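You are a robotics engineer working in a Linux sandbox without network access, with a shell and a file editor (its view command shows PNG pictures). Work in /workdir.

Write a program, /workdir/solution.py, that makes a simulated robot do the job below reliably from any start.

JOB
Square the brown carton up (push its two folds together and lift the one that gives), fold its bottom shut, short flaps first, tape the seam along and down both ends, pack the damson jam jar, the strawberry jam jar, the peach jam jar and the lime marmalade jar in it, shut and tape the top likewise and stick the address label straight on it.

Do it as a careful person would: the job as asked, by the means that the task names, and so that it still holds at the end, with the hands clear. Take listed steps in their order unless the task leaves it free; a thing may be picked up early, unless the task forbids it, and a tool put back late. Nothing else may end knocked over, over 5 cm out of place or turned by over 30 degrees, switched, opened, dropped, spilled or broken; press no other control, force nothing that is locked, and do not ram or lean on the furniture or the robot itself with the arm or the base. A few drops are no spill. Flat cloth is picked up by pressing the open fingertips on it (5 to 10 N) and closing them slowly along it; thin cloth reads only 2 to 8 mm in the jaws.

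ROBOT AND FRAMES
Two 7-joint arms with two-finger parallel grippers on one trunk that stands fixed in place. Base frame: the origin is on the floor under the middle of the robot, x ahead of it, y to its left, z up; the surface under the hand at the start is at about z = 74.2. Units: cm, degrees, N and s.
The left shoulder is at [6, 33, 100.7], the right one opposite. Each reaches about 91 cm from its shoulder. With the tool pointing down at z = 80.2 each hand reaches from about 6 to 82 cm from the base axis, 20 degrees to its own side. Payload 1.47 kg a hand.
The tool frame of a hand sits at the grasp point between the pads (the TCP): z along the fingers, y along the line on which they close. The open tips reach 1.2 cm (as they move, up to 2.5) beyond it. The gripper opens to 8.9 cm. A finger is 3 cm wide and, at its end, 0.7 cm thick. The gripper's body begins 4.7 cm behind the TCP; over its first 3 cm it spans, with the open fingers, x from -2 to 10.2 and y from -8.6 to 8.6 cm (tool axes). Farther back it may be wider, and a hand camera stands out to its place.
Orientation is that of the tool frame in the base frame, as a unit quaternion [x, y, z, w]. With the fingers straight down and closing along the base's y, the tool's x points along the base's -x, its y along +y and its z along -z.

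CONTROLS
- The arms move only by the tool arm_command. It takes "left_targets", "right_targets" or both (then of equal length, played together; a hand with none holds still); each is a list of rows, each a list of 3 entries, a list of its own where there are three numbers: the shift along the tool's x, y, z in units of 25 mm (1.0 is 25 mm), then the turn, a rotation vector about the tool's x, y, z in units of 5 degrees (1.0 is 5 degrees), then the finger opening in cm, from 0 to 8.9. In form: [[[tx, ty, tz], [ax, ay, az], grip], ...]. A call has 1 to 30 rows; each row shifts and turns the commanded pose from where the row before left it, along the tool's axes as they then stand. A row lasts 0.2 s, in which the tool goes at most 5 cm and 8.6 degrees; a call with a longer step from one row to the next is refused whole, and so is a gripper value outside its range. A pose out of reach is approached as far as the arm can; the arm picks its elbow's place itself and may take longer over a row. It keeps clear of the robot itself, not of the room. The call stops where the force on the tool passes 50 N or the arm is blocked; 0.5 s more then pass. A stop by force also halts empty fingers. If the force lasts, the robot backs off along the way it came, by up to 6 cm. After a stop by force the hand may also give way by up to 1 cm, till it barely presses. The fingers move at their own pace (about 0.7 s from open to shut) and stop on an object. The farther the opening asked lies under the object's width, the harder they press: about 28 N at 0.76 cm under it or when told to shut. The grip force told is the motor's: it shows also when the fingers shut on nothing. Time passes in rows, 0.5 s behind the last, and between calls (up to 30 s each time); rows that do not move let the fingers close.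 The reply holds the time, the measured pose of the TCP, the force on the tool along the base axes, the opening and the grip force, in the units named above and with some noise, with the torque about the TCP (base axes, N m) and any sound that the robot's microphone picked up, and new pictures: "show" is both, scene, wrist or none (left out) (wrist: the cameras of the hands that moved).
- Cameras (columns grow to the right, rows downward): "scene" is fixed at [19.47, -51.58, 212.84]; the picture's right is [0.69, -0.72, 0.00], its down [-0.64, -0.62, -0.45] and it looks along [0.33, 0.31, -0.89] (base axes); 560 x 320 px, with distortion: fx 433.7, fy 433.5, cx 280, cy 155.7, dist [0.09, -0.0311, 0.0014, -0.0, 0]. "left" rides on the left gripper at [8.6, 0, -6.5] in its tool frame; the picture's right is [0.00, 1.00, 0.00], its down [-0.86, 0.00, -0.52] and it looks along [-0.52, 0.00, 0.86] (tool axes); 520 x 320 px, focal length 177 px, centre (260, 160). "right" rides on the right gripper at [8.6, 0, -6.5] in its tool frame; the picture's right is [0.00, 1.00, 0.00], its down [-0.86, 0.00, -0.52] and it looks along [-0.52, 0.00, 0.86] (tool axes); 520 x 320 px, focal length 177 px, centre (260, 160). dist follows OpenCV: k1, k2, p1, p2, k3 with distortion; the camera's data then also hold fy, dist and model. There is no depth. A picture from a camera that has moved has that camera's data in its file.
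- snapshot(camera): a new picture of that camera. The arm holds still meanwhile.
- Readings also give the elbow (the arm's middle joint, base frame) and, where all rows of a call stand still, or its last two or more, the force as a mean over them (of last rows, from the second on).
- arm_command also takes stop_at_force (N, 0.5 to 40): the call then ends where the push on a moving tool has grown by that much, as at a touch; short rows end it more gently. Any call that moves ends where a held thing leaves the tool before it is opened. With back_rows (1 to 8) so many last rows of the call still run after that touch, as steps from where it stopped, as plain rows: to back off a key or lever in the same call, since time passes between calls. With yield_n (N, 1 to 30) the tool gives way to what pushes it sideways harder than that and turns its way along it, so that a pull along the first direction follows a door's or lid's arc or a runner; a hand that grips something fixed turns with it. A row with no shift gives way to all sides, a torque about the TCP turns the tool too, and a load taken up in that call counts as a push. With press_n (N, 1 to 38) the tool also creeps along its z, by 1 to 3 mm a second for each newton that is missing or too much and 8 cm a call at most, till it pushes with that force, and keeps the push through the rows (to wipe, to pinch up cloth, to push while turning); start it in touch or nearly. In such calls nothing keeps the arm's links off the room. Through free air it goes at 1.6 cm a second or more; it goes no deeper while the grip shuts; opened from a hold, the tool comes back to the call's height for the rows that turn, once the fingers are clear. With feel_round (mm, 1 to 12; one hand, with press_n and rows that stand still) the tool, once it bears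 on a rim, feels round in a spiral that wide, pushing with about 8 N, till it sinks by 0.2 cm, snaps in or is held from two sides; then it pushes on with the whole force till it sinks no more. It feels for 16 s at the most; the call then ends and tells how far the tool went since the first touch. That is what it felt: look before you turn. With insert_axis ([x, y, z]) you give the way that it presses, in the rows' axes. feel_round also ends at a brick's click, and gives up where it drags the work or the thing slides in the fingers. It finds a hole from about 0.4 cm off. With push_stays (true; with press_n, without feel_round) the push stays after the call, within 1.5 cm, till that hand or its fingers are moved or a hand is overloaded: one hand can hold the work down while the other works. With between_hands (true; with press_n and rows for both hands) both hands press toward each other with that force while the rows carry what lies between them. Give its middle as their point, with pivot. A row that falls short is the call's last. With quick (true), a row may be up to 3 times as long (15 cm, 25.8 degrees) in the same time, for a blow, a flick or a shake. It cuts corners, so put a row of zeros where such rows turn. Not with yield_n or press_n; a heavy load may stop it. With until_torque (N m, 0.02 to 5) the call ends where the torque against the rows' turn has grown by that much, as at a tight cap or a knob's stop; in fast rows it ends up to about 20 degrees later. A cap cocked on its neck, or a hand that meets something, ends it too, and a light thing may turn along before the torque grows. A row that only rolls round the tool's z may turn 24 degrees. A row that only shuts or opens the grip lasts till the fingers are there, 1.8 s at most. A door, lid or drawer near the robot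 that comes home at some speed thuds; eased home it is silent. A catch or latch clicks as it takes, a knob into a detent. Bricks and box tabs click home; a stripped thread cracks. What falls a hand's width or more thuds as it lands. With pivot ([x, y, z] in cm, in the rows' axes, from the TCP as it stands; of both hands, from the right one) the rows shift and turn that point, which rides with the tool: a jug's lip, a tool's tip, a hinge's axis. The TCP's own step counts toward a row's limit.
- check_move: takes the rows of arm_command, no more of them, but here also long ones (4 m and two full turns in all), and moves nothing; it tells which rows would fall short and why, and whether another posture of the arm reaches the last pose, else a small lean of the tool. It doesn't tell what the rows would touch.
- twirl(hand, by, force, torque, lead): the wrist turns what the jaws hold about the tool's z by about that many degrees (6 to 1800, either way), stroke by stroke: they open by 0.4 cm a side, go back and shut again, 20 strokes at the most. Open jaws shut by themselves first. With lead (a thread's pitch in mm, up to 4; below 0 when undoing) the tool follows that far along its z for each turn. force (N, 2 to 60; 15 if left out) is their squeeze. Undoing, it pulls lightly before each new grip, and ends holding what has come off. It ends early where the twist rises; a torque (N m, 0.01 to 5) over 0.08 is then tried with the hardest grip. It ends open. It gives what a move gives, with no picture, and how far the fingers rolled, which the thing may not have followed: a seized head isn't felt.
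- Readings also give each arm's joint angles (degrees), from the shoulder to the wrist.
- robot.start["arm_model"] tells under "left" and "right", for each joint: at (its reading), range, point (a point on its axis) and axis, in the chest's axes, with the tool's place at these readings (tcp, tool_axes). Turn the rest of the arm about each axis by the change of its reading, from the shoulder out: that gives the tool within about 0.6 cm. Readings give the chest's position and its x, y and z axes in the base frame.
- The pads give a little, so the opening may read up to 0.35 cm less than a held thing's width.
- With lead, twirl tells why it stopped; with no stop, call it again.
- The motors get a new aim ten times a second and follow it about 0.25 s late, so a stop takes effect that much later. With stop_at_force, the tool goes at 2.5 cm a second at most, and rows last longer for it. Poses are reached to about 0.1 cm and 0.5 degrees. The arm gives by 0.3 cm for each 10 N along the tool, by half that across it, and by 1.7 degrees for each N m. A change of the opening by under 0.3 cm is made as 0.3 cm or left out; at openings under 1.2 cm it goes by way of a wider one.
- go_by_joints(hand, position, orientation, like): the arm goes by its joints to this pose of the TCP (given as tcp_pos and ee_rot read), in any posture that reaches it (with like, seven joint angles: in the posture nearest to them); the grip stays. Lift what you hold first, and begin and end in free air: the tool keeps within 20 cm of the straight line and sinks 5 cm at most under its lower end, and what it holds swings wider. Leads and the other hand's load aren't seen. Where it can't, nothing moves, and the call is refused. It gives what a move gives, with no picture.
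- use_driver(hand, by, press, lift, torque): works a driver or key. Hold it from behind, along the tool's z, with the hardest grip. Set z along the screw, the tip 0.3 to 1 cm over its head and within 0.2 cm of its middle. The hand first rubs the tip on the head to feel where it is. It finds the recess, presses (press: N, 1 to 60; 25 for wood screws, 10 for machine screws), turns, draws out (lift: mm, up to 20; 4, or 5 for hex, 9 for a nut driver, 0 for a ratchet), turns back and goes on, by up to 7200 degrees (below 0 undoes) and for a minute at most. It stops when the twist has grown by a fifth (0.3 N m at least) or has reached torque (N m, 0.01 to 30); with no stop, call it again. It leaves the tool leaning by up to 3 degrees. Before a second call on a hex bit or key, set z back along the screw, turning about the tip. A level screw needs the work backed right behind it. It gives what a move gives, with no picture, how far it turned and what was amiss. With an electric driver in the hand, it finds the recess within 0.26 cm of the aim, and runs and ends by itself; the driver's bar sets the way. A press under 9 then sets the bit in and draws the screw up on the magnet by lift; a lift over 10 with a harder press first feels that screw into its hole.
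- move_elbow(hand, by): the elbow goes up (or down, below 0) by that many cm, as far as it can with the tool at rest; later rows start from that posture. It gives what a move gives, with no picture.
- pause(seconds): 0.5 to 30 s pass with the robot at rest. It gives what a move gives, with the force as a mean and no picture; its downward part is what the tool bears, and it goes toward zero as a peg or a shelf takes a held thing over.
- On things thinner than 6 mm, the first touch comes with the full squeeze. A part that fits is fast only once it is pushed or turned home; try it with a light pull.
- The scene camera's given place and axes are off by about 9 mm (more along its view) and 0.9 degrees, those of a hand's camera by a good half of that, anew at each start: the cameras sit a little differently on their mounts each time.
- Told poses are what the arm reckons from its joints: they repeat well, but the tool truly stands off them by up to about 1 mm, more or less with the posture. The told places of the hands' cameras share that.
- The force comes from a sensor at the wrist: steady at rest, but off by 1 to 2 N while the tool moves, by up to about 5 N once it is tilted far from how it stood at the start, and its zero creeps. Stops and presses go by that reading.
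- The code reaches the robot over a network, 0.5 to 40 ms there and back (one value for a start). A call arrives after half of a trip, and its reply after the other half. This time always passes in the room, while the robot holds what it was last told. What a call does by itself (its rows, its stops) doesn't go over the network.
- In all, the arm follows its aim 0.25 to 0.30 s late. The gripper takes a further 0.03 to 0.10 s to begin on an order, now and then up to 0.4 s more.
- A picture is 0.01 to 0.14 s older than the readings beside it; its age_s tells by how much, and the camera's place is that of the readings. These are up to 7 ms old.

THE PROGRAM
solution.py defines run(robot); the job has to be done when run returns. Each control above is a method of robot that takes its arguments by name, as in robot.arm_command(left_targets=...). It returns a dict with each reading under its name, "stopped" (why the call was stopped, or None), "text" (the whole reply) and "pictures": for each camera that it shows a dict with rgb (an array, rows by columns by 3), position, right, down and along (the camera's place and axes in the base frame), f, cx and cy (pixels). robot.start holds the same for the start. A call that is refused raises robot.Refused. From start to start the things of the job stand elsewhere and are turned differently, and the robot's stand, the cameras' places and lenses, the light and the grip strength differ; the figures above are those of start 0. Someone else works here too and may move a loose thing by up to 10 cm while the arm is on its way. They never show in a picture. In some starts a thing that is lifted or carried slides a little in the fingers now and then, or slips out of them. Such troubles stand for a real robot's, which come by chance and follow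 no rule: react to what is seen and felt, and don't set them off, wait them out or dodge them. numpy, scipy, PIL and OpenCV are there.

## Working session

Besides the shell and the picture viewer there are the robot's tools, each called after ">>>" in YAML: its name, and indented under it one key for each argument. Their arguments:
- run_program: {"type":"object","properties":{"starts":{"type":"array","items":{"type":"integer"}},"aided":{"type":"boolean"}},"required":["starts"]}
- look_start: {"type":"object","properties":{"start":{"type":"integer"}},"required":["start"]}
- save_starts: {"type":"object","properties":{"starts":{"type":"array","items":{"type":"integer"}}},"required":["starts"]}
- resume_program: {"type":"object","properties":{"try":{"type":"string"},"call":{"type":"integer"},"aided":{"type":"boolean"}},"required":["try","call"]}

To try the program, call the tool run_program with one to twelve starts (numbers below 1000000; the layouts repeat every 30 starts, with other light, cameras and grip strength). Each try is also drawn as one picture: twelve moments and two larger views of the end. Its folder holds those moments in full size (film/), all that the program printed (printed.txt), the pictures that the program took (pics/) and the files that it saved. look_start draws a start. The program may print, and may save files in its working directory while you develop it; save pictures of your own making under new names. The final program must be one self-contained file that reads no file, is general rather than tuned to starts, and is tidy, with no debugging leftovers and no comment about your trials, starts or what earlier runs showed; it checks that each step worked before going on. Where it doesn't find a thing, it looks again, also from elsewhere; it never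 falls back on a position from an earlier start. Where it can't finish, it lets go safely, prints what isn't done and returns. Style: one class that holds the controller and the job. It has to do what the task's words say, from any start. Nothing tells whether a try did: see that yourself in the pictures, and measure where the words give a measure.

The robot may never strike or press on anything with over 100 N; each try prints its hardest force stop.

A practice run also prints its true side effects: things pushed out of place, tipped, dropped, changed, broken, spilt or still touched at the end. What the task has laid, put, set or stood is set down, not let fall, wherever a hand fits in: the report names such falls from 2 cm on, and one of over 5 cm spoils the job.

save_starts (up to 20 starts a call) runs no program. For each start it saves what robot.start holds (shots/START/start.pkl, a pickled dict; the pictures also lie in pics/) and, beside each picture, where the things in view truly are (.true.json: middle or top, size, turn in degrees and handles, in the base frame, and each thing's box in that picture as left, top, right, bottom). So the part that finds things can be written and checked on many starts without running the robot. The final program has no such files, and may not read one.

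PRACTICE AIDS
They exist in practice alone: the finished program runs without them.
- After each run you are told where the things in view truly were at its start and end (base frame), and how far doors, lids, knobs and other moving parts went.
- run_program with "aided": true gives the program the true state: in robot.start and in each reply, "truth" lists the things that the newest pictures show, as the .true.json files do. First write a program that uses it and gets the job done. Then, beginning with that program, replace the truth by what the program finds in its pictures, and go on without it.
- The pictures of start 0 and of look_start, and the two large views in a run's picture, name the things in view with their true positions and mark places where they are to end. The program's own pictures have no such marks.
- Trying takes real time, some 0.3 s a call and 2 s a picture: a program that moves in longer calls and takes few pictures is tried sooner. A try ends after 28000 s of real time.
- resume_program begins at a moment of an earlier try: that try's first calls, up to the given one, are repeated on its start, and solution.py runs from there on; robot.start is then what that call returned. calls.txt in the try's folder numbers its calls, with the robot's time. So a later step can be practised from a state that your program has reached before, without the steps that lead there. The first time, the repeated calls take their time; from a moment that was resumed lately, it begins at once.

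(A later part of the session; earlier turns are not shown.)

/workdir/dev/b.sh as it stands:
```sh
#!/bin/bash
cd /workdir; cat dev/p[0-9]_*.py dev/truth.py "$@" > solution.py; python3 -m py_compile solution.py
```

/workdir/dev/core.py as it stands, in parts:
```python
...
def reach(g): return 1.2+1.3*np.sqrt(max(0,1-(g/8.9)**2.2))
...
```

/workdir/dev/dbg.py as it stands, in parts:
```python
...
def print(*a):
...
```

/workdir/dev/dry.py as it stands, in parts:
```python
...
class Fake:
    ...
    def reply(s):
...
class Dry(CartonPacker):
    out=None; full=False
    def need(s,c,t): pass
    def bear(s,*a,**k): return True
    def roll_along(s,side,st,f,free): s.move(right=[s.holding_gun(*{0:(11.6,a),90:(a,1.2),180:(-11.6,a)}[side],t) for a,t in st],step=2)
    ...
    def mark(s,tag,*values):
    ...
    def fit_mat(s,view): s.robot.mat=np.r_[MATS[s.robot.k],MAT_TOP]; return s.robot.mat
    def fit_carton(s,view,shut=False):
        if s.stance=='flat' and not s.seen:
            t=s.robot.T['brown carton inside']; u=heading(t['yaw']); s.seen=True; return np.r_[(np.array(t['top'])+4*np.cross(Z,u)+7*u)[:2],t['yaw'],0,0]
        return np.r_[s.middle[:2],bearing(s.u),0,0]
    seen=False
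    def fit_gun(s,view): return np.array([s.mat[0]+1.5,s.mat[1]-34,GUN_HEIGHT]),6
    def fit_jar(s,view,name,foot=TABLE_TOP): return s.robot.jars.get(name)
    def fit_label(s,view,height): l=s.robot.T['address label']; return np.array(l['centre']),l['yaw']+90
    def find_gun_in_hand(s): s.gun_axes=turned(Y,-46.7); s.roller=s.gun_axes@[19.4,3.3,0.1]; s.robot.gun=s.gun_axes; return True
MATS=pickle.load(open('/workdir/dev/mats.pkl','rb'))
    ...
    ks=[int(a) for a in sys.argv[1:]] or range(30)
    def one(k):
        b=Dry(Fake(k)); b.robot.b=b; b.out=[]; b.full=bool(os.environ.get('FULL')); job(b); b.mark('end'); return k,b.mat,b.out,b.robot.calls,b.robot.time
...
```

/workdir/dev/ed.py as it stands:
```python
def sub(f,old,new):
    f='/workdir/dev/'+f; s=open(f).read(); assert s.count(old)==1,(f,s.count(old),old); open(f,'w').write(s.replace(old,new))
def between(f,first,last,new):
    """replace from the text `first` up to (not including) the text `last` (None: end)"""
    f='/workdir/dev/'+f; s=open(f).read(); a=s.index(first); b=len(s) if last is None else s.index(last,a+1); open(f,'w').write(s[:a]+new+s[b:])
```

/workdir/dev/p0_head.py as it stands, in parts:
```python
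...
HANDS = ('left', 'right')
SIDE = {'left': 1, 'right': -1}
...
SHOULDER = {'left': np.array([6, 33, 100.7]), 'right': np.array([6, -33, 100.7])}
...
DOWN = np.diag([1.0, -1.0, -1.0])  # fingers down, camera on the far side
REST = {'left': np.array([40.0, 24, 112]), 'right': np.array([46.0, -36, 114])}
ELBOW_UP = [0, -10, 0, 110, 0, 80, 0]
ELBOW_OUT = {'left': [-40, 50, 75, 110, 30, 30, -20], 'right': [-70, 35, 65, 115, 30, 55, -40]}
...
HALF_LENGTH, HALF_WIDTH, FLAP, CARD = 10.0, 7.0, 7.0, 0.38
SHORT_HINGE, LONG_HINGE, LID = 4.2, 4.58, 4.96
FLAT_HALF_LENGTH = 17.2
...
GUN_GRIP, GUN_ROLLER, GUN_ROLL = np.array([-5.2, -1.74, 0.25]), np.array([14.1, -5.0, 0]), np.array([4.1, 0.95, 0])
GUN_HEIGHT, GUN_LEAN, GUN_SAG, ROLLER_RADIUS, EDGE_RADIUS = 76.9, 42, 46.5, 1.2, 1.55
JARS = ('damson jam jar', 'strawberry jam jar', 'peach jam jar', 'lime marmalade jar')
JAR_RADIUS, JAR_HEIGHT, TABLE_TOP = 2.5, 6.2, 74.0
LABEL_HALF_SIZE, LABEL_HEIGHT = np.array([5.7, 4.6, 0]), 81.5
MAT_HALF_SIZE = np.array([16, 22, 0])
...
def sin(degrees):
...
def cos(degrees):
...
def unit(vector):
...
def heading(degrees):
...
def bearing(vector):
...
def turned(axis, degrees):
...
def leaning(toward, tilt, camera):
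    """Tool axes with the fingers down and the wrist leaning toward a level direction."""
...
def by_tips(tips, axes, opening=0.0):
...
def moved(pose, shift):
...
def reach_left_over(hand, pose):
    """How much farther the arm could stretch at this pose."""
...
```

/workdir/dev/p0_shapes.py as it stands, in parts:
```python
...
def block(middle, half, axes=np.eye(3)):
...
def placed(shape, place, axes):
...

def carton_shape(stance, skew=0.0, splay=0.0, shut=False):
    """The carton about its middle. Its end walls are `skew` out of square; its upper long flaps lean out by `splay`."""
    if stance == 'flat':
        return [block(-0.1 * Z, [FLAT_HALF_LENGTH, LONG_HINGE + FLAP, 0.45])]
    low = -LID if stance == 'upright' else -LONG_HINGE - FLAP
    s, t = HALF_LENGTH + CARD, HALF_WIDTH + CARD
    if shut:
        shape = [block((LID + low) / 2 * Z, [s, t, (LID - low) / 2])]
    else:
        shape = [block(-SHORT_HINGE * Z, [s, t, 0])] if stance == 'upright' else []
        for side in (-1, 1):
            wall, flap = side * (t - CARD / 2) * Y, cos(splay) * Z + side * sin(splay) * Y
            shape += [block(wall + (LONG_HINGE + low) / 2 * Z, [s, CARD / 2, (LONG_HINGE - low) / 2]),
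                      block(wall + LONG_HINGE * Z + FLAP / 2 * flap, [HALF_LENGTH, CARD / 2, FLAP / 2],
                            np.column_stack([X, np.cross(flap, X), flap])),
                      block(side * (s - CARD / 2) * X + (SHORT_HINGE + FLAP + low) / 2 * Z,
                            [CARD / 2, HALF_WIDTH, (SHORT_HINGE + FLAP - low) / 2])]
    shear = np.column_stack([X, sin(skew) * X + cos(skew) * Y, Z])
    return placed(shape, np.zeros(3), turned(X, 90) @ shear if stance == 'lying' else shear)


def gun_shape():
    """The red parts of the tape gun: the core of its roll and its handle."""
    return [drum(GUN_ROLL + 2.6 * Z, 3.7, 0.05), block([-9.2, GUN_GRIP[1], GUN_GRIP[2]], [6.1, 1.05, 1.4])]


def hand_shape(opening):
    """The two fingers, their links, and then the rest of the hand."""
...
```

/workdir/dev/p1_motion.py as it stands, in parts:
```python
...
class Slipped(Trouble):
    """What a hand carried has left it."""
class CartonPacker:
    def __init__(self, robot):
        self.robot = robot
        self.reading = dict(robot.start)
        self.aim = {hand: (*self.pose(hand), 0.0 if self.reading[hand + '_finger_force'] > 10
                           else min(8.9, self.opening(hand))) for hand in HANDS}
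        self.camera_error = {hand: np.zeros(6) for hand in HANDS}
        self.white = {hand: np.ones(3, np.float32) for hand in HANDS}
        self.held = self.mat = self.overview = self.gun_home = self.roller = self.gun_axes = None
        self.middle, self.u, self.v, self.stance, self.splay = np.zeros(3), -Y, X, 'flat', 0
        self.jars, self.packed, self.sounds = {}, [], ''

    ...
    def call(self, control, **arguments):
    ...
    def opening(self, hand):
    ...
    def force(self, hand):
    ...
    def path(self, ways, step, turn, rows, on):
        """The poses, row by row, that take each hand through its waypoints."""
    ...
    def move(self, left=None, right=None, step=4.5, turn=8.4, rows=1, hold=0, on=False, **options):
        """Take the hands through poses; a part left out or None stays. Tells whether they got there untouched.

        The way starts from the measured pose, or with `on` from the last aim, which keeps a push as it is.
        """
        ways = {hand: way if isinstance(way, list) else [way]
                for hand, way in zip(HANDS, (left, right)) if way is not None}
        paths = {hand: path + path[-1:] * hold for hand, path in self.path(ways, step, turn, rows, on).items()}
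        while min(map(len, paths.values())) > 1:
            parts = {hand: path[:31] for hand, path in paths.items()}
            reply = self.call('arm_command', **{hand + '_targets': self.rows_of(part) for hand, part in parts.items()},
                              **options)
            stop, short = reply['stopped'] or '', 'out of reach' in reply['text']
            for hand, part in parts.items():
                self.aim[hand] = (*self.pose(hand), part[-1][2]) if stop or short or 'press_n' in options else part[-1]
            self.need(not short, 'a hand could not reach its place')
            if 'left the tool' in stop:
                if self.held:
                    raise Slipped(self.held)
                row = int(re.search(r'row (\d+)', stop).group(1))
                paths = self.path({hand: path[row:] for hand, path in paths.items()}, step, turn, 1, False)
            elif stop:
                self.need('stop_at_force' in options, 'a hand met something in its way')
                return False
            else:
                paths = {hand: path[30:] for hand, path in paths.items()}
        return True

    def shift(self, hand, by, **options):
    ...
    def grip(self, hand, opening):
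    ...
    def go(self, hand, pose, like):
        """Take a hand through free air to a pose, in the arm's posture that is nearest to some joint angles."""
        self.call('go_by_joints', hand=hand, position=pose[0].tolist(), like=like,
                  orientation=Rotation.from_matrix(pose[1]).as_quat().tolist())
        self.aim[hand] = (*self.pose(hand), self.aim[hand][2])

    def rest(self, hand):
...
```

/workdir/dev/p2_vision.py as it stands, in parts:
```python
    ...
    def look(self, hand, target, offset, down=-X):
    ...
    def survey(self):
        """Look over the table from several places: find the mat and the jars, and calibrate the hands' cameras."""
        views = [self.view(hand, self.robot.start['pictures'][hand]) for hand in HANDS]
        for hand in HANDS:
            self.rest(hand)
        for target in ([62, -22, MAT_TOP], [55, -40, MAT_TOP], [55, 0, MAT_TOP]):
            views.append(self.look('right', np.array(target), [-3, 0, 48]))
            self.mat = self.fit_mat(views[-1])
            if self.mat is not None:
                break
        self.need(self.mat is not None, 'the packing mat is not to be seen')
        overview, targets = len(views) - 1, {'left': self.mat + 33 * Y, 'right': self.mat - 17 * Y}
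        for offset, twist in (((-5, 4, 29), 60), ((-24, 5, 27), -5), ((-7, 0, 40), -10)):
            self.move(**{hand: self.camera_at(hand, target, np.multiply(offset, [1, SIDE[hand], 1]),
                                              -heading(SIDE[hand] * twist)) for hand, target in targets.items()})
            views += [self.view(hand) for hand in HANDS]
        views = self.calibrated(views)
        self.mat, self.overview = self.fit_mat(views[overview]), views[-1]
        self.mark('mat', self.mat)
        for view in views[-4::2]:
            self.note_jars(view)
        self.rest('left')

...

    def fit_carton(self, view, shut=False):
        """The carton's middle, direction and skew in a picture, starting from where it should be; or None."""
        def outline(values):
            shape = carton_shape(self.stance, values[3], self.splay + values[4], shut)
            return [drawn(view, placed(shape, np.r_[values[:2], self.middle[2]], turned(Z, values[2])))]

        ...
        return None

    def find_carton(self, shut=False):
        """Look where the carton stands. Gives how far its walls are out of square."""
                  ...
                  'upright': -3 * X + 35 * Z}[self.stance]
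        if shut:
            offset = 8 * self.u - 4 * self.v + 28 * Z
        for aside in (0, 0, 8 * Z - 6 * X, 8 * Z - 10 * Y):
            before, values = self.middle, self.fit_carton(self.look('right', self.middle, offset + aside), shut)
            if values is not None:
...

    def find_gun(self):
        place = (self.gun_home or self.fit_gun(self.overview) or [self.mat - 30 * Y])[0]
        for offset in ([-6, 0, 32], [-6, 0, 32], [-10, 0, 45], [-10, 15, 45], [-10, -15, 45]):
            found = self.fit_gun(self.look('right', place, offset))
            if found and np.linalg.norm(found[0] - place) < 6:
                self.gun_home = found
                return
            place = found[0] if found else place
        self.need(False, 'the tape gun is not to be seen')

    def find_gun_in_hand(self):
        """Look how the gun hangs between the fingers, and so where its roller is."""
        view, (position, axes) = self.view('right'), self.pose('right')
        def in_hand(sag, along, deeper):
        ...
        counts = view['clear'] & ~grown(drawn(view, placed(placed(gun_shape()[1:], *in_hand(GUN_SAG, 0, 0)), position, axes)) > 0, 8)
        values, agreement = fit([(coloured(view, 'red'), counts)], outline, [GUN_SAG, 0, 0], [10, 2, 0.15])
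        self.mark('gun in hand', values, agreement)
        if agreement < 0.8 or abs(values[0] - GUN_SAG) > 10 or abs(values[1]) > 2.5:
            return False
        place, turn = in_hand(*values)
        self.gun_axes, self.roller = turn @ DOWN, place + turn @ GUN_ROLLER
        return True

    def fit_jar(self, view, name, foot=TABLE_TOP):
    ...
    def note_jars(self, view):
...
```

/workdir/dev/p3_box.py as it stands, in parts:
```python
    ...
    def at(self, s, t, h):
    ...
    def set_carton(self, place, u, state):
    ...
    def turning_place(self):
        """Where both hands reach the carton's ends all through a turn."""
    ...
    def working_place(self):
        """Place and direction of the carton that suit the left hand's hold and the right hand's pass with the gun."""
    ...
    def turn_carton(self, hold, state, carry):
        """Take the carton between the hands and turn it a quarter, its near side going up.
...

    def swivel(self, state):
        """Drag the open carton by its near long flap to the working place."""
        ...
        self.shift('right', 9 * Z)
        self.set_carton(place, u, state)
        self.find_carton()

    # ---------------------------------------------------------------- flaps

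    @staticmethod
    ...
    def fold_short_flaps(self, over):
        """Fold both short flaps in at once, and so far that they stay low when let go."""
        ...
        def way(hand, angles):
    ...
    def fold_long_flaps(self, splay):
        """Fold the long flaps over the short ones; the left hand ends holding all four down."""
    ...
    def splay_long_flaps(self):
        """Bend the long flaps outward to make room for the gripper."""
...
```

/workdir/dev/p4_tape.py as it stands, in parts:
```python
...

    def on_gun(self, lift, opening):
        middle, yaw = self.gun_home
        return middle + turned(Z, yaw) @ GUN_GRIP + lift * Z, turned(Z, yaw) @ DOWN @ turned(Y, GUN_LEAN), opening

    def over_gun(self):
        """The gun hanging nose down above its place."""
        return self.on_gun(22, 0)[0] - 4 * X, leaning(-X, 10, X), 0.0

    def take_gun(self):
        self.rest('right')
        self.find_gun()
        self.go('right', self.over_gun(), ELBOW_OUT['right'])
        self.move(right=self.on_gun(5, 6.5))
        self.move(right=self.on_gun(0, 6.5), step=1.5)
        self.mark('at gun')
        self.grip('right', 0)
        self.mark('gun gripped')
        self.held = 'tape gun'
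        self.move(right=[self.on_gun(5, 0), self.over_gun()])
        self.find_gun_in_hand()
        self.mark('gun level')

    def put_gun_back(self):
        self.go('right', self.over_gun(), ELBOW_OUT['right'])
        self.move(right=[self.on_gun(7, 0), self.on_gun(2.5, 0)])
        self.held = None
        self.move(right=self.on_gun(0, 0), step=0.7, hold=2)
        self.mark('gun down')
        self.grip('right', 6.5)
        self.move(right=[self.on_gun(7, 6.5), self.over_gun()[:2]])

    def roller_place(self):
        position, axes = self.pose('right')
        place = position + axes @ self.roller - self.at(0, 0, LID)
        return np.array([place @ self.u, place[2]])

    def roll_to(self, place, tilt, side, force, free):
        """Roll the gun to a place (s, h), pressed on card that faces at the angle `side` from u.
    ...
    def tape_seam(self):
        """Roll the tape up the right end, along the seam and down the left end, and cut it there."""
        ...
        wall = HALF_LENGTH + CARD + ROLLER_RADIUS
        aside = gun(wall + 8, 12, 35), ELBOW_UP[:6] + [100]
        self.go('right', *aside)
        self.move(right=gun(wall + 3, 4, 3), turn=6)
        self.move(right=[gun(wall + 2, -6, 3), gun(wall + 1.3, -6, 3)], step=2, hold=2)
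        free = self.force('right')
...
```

View /workdir/v/a.png

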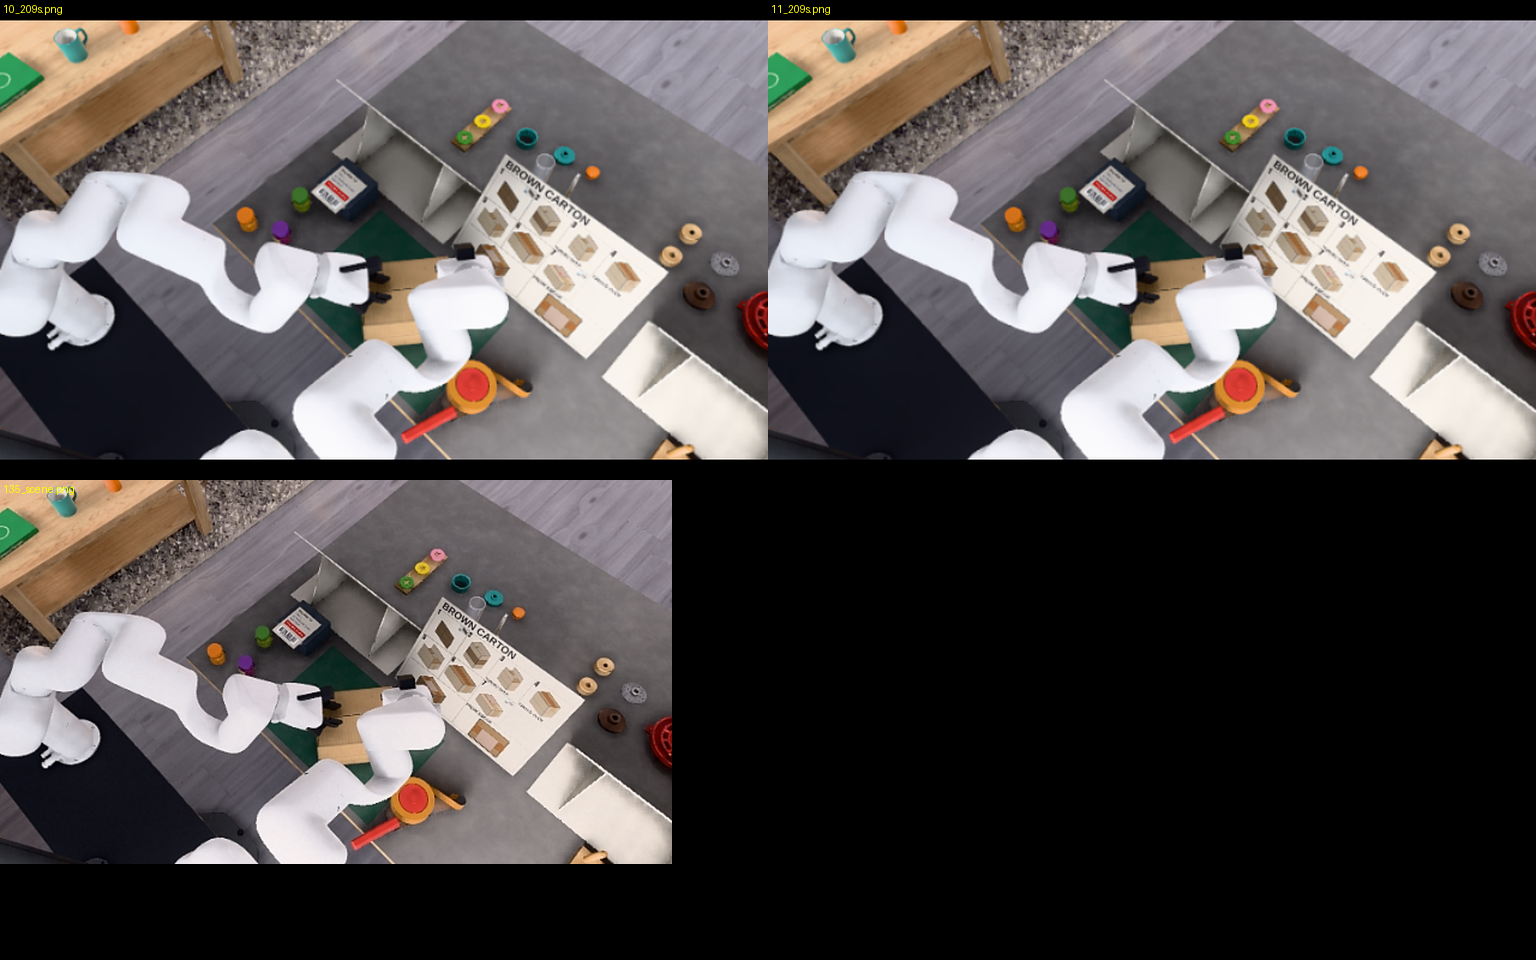

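```bash
cd /workdir
python3 - <<'E'
exec(open('/workdir/dev/ed.py').read())
# motion
sub('p1_motion.py',"""        self.call('go_by_joints', hand=hand, position=pose[0].tolist(), like=like,
                  orientation=Rotation.from_matrix(pose[1]).as_quat().tolist())
        self.aim[hand] = (*self.pose(hand), self.aim[hand][2])
""","""        reply = self.call('go_by_joints', hand=hand, position=pose[0].tolist(), like=like,
                          orientation=Rotation.from_matrix(pose[1]).as_quat().tolist())
        self.aim[hand] = (*self.pose(hand), self.aim[hand][2])
        self.check_hold()
        self.need(not reply['stopped'], 'a hand met something in its way')

    def check_hold(self):
        \"\"\"Notice when the fingers have shut on nothing, although they should carry a thing.\"\"\"
        if self.held and self.opening(self.held[0]) < 1:
            name, self.held = self.held[1], None
            raise Slipped(f'the {name} slipped out of the fingers')
""")
sub('p1_motion.py',"""            self.need(not short, 'a hand could not reach its place')
            if 'left the tool' in stop:
                if self.held:
                    raise Slipped(self.held)
""","""            self.check_hold()
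            self.need(not short, 'a hand could not reach its place')
            if 'left the tool' in stop:
""")
sub('p1_motion.py',"self.held = self.mat = self.overview = self.gun_home = self.roller = self.gun_axes = None","self.held = self.mat = self.label = self.gun = self.gun_home = self.roller = self.gun_axes = None")
sub('p0_head.py',"'left': np.array([40.0, 24, 112])","'left': np.array([38.0, 36, 112])")
sub('p0_head.py',"LABEL_HALF_SIZE, LABEL_HEIGHT","JAR_SLOTS = ((-3.9, 2.9, 22), (3.9, 2.9, 22), (-3.9, -2.9, 0), (3.9, -2.9, 0))  # s, t, and the hand's tilt\nLABEL_HALF_SIZE, LABEL_HEIGHT")
# vision
sub('p2_vision.py',"""        self.mat, self.overview = self.fit_mat(views[overview]), views[-1]
        self.mark('mat', self.mat)
        for view in views[-4::2]:
            self.note_jars(view)
""","""        self.mat = self.fit_mat(views[overview])
        self.mark('mat', self.mat)
        self.set_carton(self.mat, -Y, 'flat')
        self.gun = self.fit_gun(views[-1])
        for view in views[-4::2]:
            self.note_jars(view)
            self.label = self.fit_label(view, LABEL_HEIGHT) or self.label
""")
between('p2_vision.py',"    def find_gun(self):","    def find_gun_in_hand","""    def find_gun(self):
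        place = self.gun[0] if self.gun else self.mat - 32 * Y
        for offset in ([-6, 0, 32], [-6, 0, 32], [-10, 0, 45], [-10, 15, 45], [-10, -15, 45]):
            found = self.fit_gun(self.look('right', place, offset))
            if found and np.linalg.norm(found[0] - place) < 6:
                self.gun = found
                return
            place = found[0] if found else place
        self.need(False, 'the tape gun is not to be seen')

""")
sub('p2_vision.py',"""        if agreement < 0.8 or abs(values[0] - GUN_SAG) > 10 or abs(values[1]) > 2.5:
            return False
        place, turn = in_hand(*values)
        self.gun_axes, self.roller = turn @ DOWN, place + turn @ GUN_ROLLER
        return True
""","""        place, turn = in_hand(*values)
        self.gun_axes, self.roller = turn @ DOWN, place + turn @ GUN_ROLLER
        return agreement > 0.8 and abs(values[0] - GUN_SAG) < 10 and abs(values[1]) < 2.5
""")
sub('p2_vision.py','''"""Look how the gun hangs between the fingers, and so where its roller is."""''','''"""Look how the gun hangs between the fingers, and so where its roller is. Tells whether it is well held."""''')
sub('p2_vision.py',"[GUN_SAG, 0, 0], [10, 2, 0.15])","[GUN_SAG, 0, 0], [10, 2, 0.3])")
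# tape
between('p4_tape.py',"    def on_gun(","    def roller_place","""    def on_gun(self, lift, opening):
        middle, yaw = self.gun
        return middle + turned(Z, yaw) @ GUN_GRIP + lift * Z, turned(Z, yaw) @ DOWN @ turned(Y, GUN_LEAN), opening

    def over_gun(self):
        \"\"\"The gun hanging nose down above its place.\"\"\"
        return self.on_gun(22, 0)[0] - 2 * X, leaning(-X, 10, X), 0.0

    def take_gun(self):
        self.rest('right')
        self.find_gun()
        self.go('right', self.over_gun(), ELBOW_OUT['right'])
        for _ in range(4):
            self.move(right=self.on_gun(8, 6.5))
            before, self.gun = self.gun, self.fit_gun(self.view('right')) or self.gun
            if np.linalg.norm(self.gun[0] - before[0]) < 1.5:
                break
        self.move(right=self.on_gun(4.5, 6.5))
        self.need(self.move(right=self.on_gun(0, 6.5), stop_at_force=12), 'the fingers came down on the tape gun')
        self.mark('at gun')
        self.need(1.7 < self.grip('right', 0) < 2.8, 'the fingers missed the handle of the tape gun')
        self.held, self.gun_home = ('right', 'tape gun'), self.gun_home or self.gun
        self.move(right=[self.on_gun(5, 0), self.over_gun()])
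        self.mark('gun level')

    def put_gun_back(self):
        self.gun = self.gun_home
        self.go('right', self.over_gun(), ELBOW_OUT['right'])
        self.move(right=[self.on_gun(7, 0), self.on_gun(2.5, 0)])
        self.held = None
        self.move(right=self.on_gun(0, 0), step=0.7, hold=2)
        self.mark('gun down')
        self.grip('right', 6.5)
        self.move(right=[self.on_gun(7, 6.5), self.over_gun()[:2]])
        self.rest('right')

""")
sub('p4_tape.py',"""        aside = gun(wall + 8, 12, 35), ELBOW_UP[:6] + [100]
        self.go('right', *aside)
        self.move(right=gun(wall + 3, 4, 3), turn=6)
""","""        self.need(self.find_gun_in_hand(), 'the tape gun hangs askew in the fingers')
        aside = gun(wall + 8, 12, 35), ELBOW_UP[:6] + [100]
        self.go('right', *aside)
        self.move(right=gun(wall + 3, 4, 3), turn=6)
        self.need(self.find_gun_in_hand(), 'the tape gun hangs askew in the fingers')
""")
# box
sub('p3_box.py',"    # ---------------------------------------------------------------- flaps\n",'''    def swivel_shut(self):
        """Drag the shut carton to the turning place, each hand pressing on one end of its lid."""
        start, first, place = self.middle, self.u, self.turning_place()

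        def on_lid(hand, f, height):
            u = unit(first + (-Y - first) * f)
            middle = np.r_[(start + (place - start) * f)[:2], start[2]]
            v = np.cross(Z, u)
            axes = leaning(-u, 40, v) if hand == 'left' else leaning(-v, 25, v)
            return by_tips(middle - SIDE[hand] * 7 * u + (LID + height) * Z, axes)

        self.move(**{hand: [on_lid(hand, 0, 12), on_lid(hand, 0, 1.6)] for hand in HANDS}, hold=2)
        height = {}
        for hand in HANDS:
            self.need(self.bear(hand, -6 * Z, self.force(hand)), 'a hand missed the lid of the carton')
            height[hand] = self.aim[hand][0][2] - on_lid(hand, 0, 0)[0][2]
        self.mark('on lid')
        self.move(**{hand: [on_lid(hand, f, height[hand]) for f in np.linspace(0, 1, 9)] for hand in HANDS},
                  step=1.2, turn=4, on=True)
        self.mark('swivelled')
        self.move(**{hand: on_lid(hand, 1, 10) for hand in HANDS})
        self.rest('left')
        self.set_carton(place, -Y, self.stance)

    # ---------------------------------------------------------------- flaps
''')
sub('p3_box.py',"    def swivel(self, state):","    def swivel(self):")
sub('p3_box.py',"        self.set_carton(place, u, state)\n        self.find_carton()","        self.set_carton(place, u, self.stance)\n        self.find_carton()")
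sub('p1_motion.py',"self.middle, self.u, self.v, self.stance, self.splay = np.zeros(3), -Y, X, 'flat', 0","self.middle, self.u, self.v, self.stance, self.splay = np.zeros(3), -Y, X, 'flat', 0\n        self.bottom_shut = self.top_shut = False")
between('p0_shapes.py',"def carton_shape(","def gun_shape",'''def carton_shape(stance, skew=0.0, splay=0.0, bottom_shut=False, top_shut=False):
    """The carton about its middle. Its end walls are `skew` out of square; its open long flaps lean out by `splay`."""
    if stance == 'flat':
        return [block(-0.1 * Z, [FLAT_HALF_LENGTH, LONG_HINGE + FLAP, 0.45])]
    s, t = HALF_LENGTH + CARD / 2, HALF_WIDTH + CARD / 2
    shape = []
    for side in (-1, 1):
        shape += [block(side * t * Y, [s + CARD / 2, CARD / 2, LONG_HINGE]), block(side * s * X, [CARD / 2, t, LONG_HINGE])]
    for end, shut in ((1, top_shut), (-1, bottom_shut)):
        if shut:
            shape.append(block(end * (LID - CARD / 2) * Z, [HALF_LENGTH, t + CARD / 2, CARD / 2]))
        for side in () if shut else (-1, 1):
            flap = end * cos(splay) * Z + side * sin(splay) * Y
            shape += [block(side * t * Y + end * LONG_HINGE * Z + FLAP / 2 * flap, [HALF_LENGTH, CARD / 2, FLAP / 2],
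                            np.column_stack([X, np.cross(flap, X), flap])),
                      block(side * s * X + end * (SHORT_HINGE + FLAP / 2) * Z, [CARD / 2, HALF_WIDTH, FLAP / 2])]
    turn = turned(X, {'upright': 0, 'lying': 90, 'on flaps': 180}[stance])
    return placed(shape, np.zeros(3), turn @ np.column_stack([X, sin(skew) * X + cos(skew) * Y, Z]))


''')
sub('p2_vision.py',"def fit_carton(self, view, shut=False):","def fit_carton(self, view):")
sub('p2_vision.py',"self.splay + values[4], shut)","self.splay + values[4], self.bottom_shut, self.top_shut)")
sub('p2_vision.py',"def find_carton(self, shut=False):","def find_carton(self, beside_left=False):")
sub('p2_vision.py',"        if shut:\n            offset","        if beside_left:\n            offset")
sub('p2_vision.py',"offset + aside), shut)","offset + aside))")
sub('truth.py',"def fit_carton(s,view,shut=False):\n        r=super().fit_carton(view,shut)","def fit_carton(s,view):\n        r=super().fit_carton(view)")
sub('dry.py',"def fit_carton(s,view,shut=False)","def fit_carton(s,view)")
sub('dry.py',"    def need(s,c,t): pass","    def need(s,c,t): pass\n    def check_hold(s): pass")
sub('dry.py',"def fit_gun(s,view): return np.array([s.mat[0]+1.5,s.mat[1]-34,GUN_HEIGHT]),6","def fit_gun(s,view): return np.array([s.mat[0]+1.5,s.mat[1]-33,GUN_HEIGHT]),6")
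E
cat > dev/p5_jars.py <<'E'

    # ---------------------------------------------------------------- jars

    def room_for(self, pose, name):
        """How far a hand at this pose stays from the other jars, the label's feeder, the carton and the leaflets."""
        def gap(middle, half, yaw=0):
            beyond = abs((points - middle) @ turned(Z, yaw)) - half
            return (np.linalg.norm(np.maximum(beyond, 0), axis=1) + np.minimum(beyond.max(1), 0)).min()

        solids = placed(hand_shape(pose[2]), *pose[:2])
        points = np.vstack(solids + [(solid + np.roll(solid, step, 0)) / 2 for solid in solids for step in (1, 2, 4)])
        gaps = [gap(self.at(0, 0, 3.5), [11, 11.5, 8.5], bearing(self.u)), gap(self.mat + [33, 0, 10], [15, 80, 10])]
        if self.label:
            gaps.append(gap(self.label[0] + 1.4 * heading(self.label[1]) - 4 * Z, [7.3, 6, 4.2], self.label[1]))
        for other, place in self.jars.items():
            if other != name:
                apart = np.linalg.norm((points - place)[:, :2], axis=1) - JAR_RADIUS
                gaps.append(np.maximum(apart, points[:, 2] - place[2] - JAR_HEIGHT / 2).min())
        return min(gaps)

    def jar_grasp(self, hand, name, place, tilts):
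        """The roomiest pose in reach from which a hand grips a jar by its top: (merit, pose, tilt); or None."""
        found, ahead = [], bearing(place - SHOULDER[hand])
        for tilt, turn in itertools.product(tilts, range(-90, 91, 15)):
            pose = place + (JAR_HEIGHT / 2 - 0.6) * Z, leaning(-heading(ahead + turn), tilt, heading(ahead + turn)), 7.2
            if min(reach_left_over(hand, pose), reach_left_over(hand, moved(pose, 12 * Z))) > 2.5:
                room = self.room_for(pose, name)
                if room > -0.8:
                    found.append((min(room, 2.5) - abs(turn) / 100 - tilt / 60, pose, tilt))
        return max(found, key=lambda one: one[0], default=None)

    def find_jar(self, name):
        """Look over the jars' side of the table, from one place after another, till this jar is seen."""
        self.jars.pop(name, None)
        for hand, ahead, left in (('left', -6, 34), ('left', 4, 42), ('right', -6, 8), ('right', -4, -22)):
            self.note_jars(self.look(hand, self.mat + [ahead, left, 0], [-8, 0, 38]))
            self.rest(hand)
            if name in self.jars:
                return
        self.need(False, f'the {name} is not to be seen standing on the table')

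    def take_jar(self, hand, name, tilts):
        """Grip a jar and lift it over the others. Gives the hand's tilt; or None if the jar is out of its reach."""
        for _ in range(5):
            grasp = self.jar_grasp(hand, name, self.jars[name], tilts)
            if grasp is None:
                return None
            pose = grasp[1]
            self.move(**{hand: [(np.r_[self.pose(hand)[0][:2], max(100, self.pose(hand)[0][2])],),
                                self.raised(hand, pose), moved(pose, 9 * Z)]})
            view = self.view(hand)
            before, place = self.jars[name], self.fit_jar(view, name)
            self.need(place is not None, f'the {name} is not where it was')
            self.note_jars(view)
            if np.linalg.norm(place - before) < 1.5:
                break
        pose = moved(pose, place - before)
        self.move(**{hand: moved(pose, 4 * Z)})
        self.need(self.move(**{hand: pose}, stop_at_force=6), f'the fingers came down on the {name}')
        self.need(4 < self.grip(hand, 0) < 5.5, f'the fingers missed the {name}')
        self.mark('jar gripped')
        self.held = hand, name
        self.shift(hand, 9.5 * Z, step=3)
        return grasp[2]

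    @staticmethod
    def raised(hand, pose):
        """A pose lifted above the carton's flaps, and drawn toward the shoulder as far as the arm's length asks."""
        pose = (np.r_[pose[0][:2], 99], *pose[1:])
        while reach_left_over(hand, pose) < 2.5:
            pose = moved(pose, unit((SHOULDER[hand] - pose[0]) * [1, 1, 0]))
        return pose

    def set_jar_down(self, hand, pose, way_in):
        """Lower the jar along a direction till it stands, let it go, and draw the hand out the same way."""
        self.move(**{hand: (pose[0] - 1.6 * way_in, pose[1])}, step=2)
        self.held = None
        landed = not self.move(**{hand: (pose[0] + 2 * way_in, pose[1])}, stop_at_force=4)
        self.mark('jar down')
        self.need(landed and self.opening(hand) > 4, 'a jar was not set down')
        self.grip(hand, self.opening(hand) + 1.2)
        self.shift(hand, -9 * way_in, step=2)

    def hand_on(self, name, tilt):
        """Let the left hand stand a jar where the right one reaches it."""
        held_at = self.take_jar('left', name, (0, 20, 35))
        self.need(held_at is not None, f'neither hand reaches the {name}')
        found = []
        for x, y in itertools.product(range(-12, 4, 3), range(13, 42, 3)):
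            place = self.mat + [x, y, JAR_HEIGHT / 2]
            if all(np.linalg.norm(place - there) > 7.5 for other, there in self.jars.items() if other != name):
                put = self.jar_grasp('left', name, place, [held_at])
                take = put and self.jar_grasp('right', name, place, [tilt])
                if take:
                    found.append((min(put[0], take[0]) + 0.02 * x - 2 * (abs(y - MAT_HALF_SIZE[1]) < 2.6), put[1], place))
        _, pose, self.jars[name] = max(found, key=lambda one: one[0])
        self.move(left=(pose[0] + 9.5 * Z, pose[1]), step=3.5, turn=6)
        self.set_jar_down('left', pose, -Z)
        self.shift('left', 8 * Z - 5 * X + 5 * Y)
        self.rest('left')

    def pack_jar(self, name, s, t, tilt):
        """Stand a jar at its place in the carton. The hand leans inward so that its links pass the short flap."""
        if name not in self.jars:
            self.find_jar(name)
        if self.take_jar('right', name, [tilt]) is None:
            self.rest('right')
            self.hand_on(name, tilt)
            self.need(self.take_jar('right', name, [tilt]) is not None, f'the right hand does not reach the {name}')
        lean = turned(self.v, -12 * np.sign(s))
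        pose = self.at(s, t, JAR_HEIGHT - 0.4 - SHORT_HINGE), lean @ leaning(-self.v, tilt, self.v)
        way_in = -lean @ Z
        self.move(right=[self.raised('right', self.pose('right')), (pose[0] - 18.5 * way_in, pose[1])], step=3.5, turn=6)
        self.mark('over carton')
        self.set_jar_down('right', pose, way_in)
        self.shift('right', 9 * Z)
        del self.jars[name]
        self.packed.append(name)
E
cat > dev/p6_run.py <<'E'

    # ---------------------------------------------------------------- the job

    def shut_and_tape(self, over):
        self.fold_short_flaps(over)
        self.fold_long_flaps(self.splay)
        self.top_shut, self.bottom_shut, self.splay = self.bottom_shut, True, 0
        self.find_carton(beside_left=True)
        self.take_gun()
        self.tape_seam()
        self.put_gun_back()

    def turn_over(self):
        self.find_carton()
        self.swivel_shut()
        self.find_carton()
        self.turn_carton((0, 0), 'lying', 15)
        self.find_carton()
        self.turn_carton((-2.5, 0), 'upright', 12)
        self.find_carton()

    def pack_jars(self):
        for name, slot in zip(JARS, JAR_SLOTS):
            self.pack_jar(name, *slot)
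E
cat > dev/dryjob.py <<'E'
def job(b):
    b.survey(); b.bottom_shut=True; b.set_carton(*b.working_place(),'on flaps'); b.mark('survey'); b.turn_over(); b.swivel(); b.splay_long_flaps()
    ho=b.hand_on
    def hand_on(n,t): ho(n,t); b.robot.jars[n]=b.jars[n]; b.staged+=1
    b.hand_on=hand_on; b.staged=0; tj=b.take_jar
    def take_jar(h,n,t):
        b.mark('before '+h); c=b.robot.jars.pop(n); fj=b.fit_jar; b.fit_jar=lambda v,m,foot=0: c if m==n else fj(v,m); r=tj(h,n,t); b.fit_jar=fj
        if r is None: b.robot.jars[n]=c
        return r
    b.take_jar=take_jar
    b.pack_jars(); b.mark('end'); print(b.robot.k,'staged',b.staged,end='; ')
E
sed -i "s/    def fit_label(s,view,height): l=/    def fit_label(s,view,height): l=/" dev/dry.py; time python3 dev/dry.py 2>&1 | cut -c1-330
```

```text
multiprocessing.pool.RemoteTraceback: 
"""
AttributeError: 'NoneType' object has no attribute 'radians'

The above exception was the direct cause of the following exception:

Traceback (most recent call last):
  File "/workdir/dev/dry.py", line 106, in one
    b=Dry(Fake(k)); b.robot.b=b; b.out=[]; b.full=bool(os.environ.get('FULL')); job(b); b.mark('end'); return k,b.mat,b.out,b.robot.calls,b.robot.time
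                                                                                ~~~^^^
  File "<string>", line 11, in job
  File "<string>", line 1195, in pack_jars
  File "<string>", line 1161, in pack_jar
  File "<string>", line 4, in hand_on
  File "<string>", line 1145, in hand_on
  File "<string>", line 1078, in jar_grasp
  File "<string>", line 90, in leaning
  File "<string>", line 54, in sin
TypeError: loop of ufunc does not support argument 0 of type NoneType which has no callable radians method
"""

The above exception was the direct cause of the following exception:

Traceback (most recent call last):
  File "/workdir/dev/dry.py", line 107, in <module>
    res=Pool(2).map(one,ks)
TypeError: loop of ufunc does not support argument 0 of type NoneType which has no callable radians method
4 staged 2; 5 staged 0; 6 staged 2; 7 staged 2; 16 staged 2; 17 staged 1; 20 staged 2; 21 staged 3; 22 staged 2; 23 staged 1; 0 staged 2; 1 staged 0; 2 staged 2; 3 staged 2; 12 staged 2; 13 staged 2; 14 staged 1; 15 staged 0; 24 staged 3; 25 staged 3; 26 staged 2; 27 staged 3; 
real	0m34.673s
user	1m4.175s
sys	0m0.141s
```

```bash
cd /workdir && python3 - <<'E'
exec(open('/workdir/dev/ed.py').read())
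sub('dry.py',"job(b); b.mark('end'); return","safe(b); b.mark('end'); return")
sub('dry.py',"    def one(k):","    def safe(b):\n        try: job(b)\n        except Exception as e:\n            import traceback; print('\\nFAIL',b.robot.k,repr(e)[:80],[f.name for f in traceback.extract_tb(e.__traceback__)][2:],b.packed,b.jars,b.label,b.middle)\n    def one(k):")
E
python3 dev/dry.py 2>&1 | cut -c1-600
```

```text
4 staged 2; 5 staged 0; 6 staged 2; 7 staged 2; 12 staged 2; 13 staged 2; 14 staged 1; 15 staged 0; 20 staged 2; 21 staged 3; 22 staged 2; 23 staged 1; 
FAIL 28 TypeError('loop of ufunc does not support argument 0 of type NoneType which has  ['pack_jars', 'pack_jar', 'hand_on', 'hand_on', 'jar_grasp', 'leaning', 'sin'] ['damson jam jar', 'strawberry jam jar', 'peach jam jar'] {'lime marmalade jar': array([67.8, -8.7, 77.1])} (array([79.4, -0.8, 81.5]), 3.0) [ 64.6 -26.   79.2]
29 staged 1; down | L feeder | n=25 3:-3.7 8:-3.3 1:-2.7 5:-2.7 17:-2.7
view lying | L feeder | n=30 5:-3.6 8:-3.6 1:-3.6 3:-3.6 29:-3.4
clamped | L J5 | n=29 9:-3.5 15:-3.0 29:-2.5 5:-2.5 18:-2.5
clamped | L strawberry | n=17 24:-1.9 21:-1.8 17:-1.8 7:-1.7 9:-1.7
turned | L J5 | n=27 9:-3.3 15:-2.8 29:-2.2 5:-2.2 18:-2.2
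turned | L strawberry | n=3 0:-0.5 24:-0.4 16:-0.1
view upright | L feeder | n=30 5:-3.5 8:-3.5 1:-3.5 3:-3.5 29:-3.3
splayed | L torso | n=27 6:-6.2 10:-6.2 25:-6.2 24:-6.2 27:-6.2
view upright | L torso | n=27 6:-6.1 10:-6.1 25:-6.1 24:-6.1 27:-6.1
jar gripped | L feeder | n=2 7:-0.5 0:-0.0
down | L lime | n=9 7:-1.5 2:-0.8 13:-0.8 21:-0.7 1:-0.7
view lying | L lime | n=9 13:-1.1 19:-1.1 20:-0.9 7:-0.6 16:-0.6
clamped | L damson | n=7 3:-2.6 5:-1.9 28:-1.7 18:-1.7 25:-0.8
clamped | L peach | n=7 14:-2.8 6:-2.0 23:-1.8 15:-1.8 1:-1.8
clamped | L lime | n=4 26:-1.7 14:-1.0 29:-0.9 1:-0.2
view upright | L lime | n=9 13:-1.0 19:-1.0 20:-0.8 7:-0.6 16:-0.6
view lying | L strawberry | n=3 18:-0.7 23:-0.5 3:-0.4
view upright | L strawberry | n=3 18:-0.7 23:-0.4 3:-0.3
view lying | L peach | n=3 4:-0.6 18:-0.3 5:-0.2
view upright | L peach | n=3 4:-0.6 18:-0.2 5:-0.1
view flat | L ik | n=6 25:-3.4 10:-3.3 27:-3.3 24:-3.2 6:-0.4
turned | L peach | n=3 15:-0.3 6:-0.2 23:-0.2
jar gripped | R peach | n=1 7:-0.9
jar gripped | L lime | n=1 7:-0.3
view flat | L J5 | n=5 10:-1.5 25:-1.5 24:-1.4 27:-1.4 19:-1.4
down | L damson | n=1 11:-0.7
view lying | L damson | n=2 11:-0.5 17:-0.3
view upright | L damson | n=2 11:-0.4 17:-0.2
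jar gripped | L stand | n=1 13:-0.5
down | L strawberry | n=2 23:-0.7 18:-0.1
view flat | L J7 | n=1 19:-1.0
turned | R reach | n=1 19:-0.2
view lying | R reach | n=3 19:-0.6 20:-0.4 28:-0.4
turned | R ik | n=1 19:-13.1
turned | R J6 | n=1 19:-1.0
down | R ik | n=1 19:-12.4
down | R J6 | n=1 19:-1.0
view upright | R ik | n=1 19:-10.4
view upright | R reach | n=3 19:-0.6 20:-0.4 28:-0.4
view upright | R J6 | n=1 19:-1.0
view upright | R J7 | n=1 19:-0.1
view on flaps | L reach | n=2 20:-0.3 28:-0.3
jar gripped | L peach | n=1 26:-0.1
```

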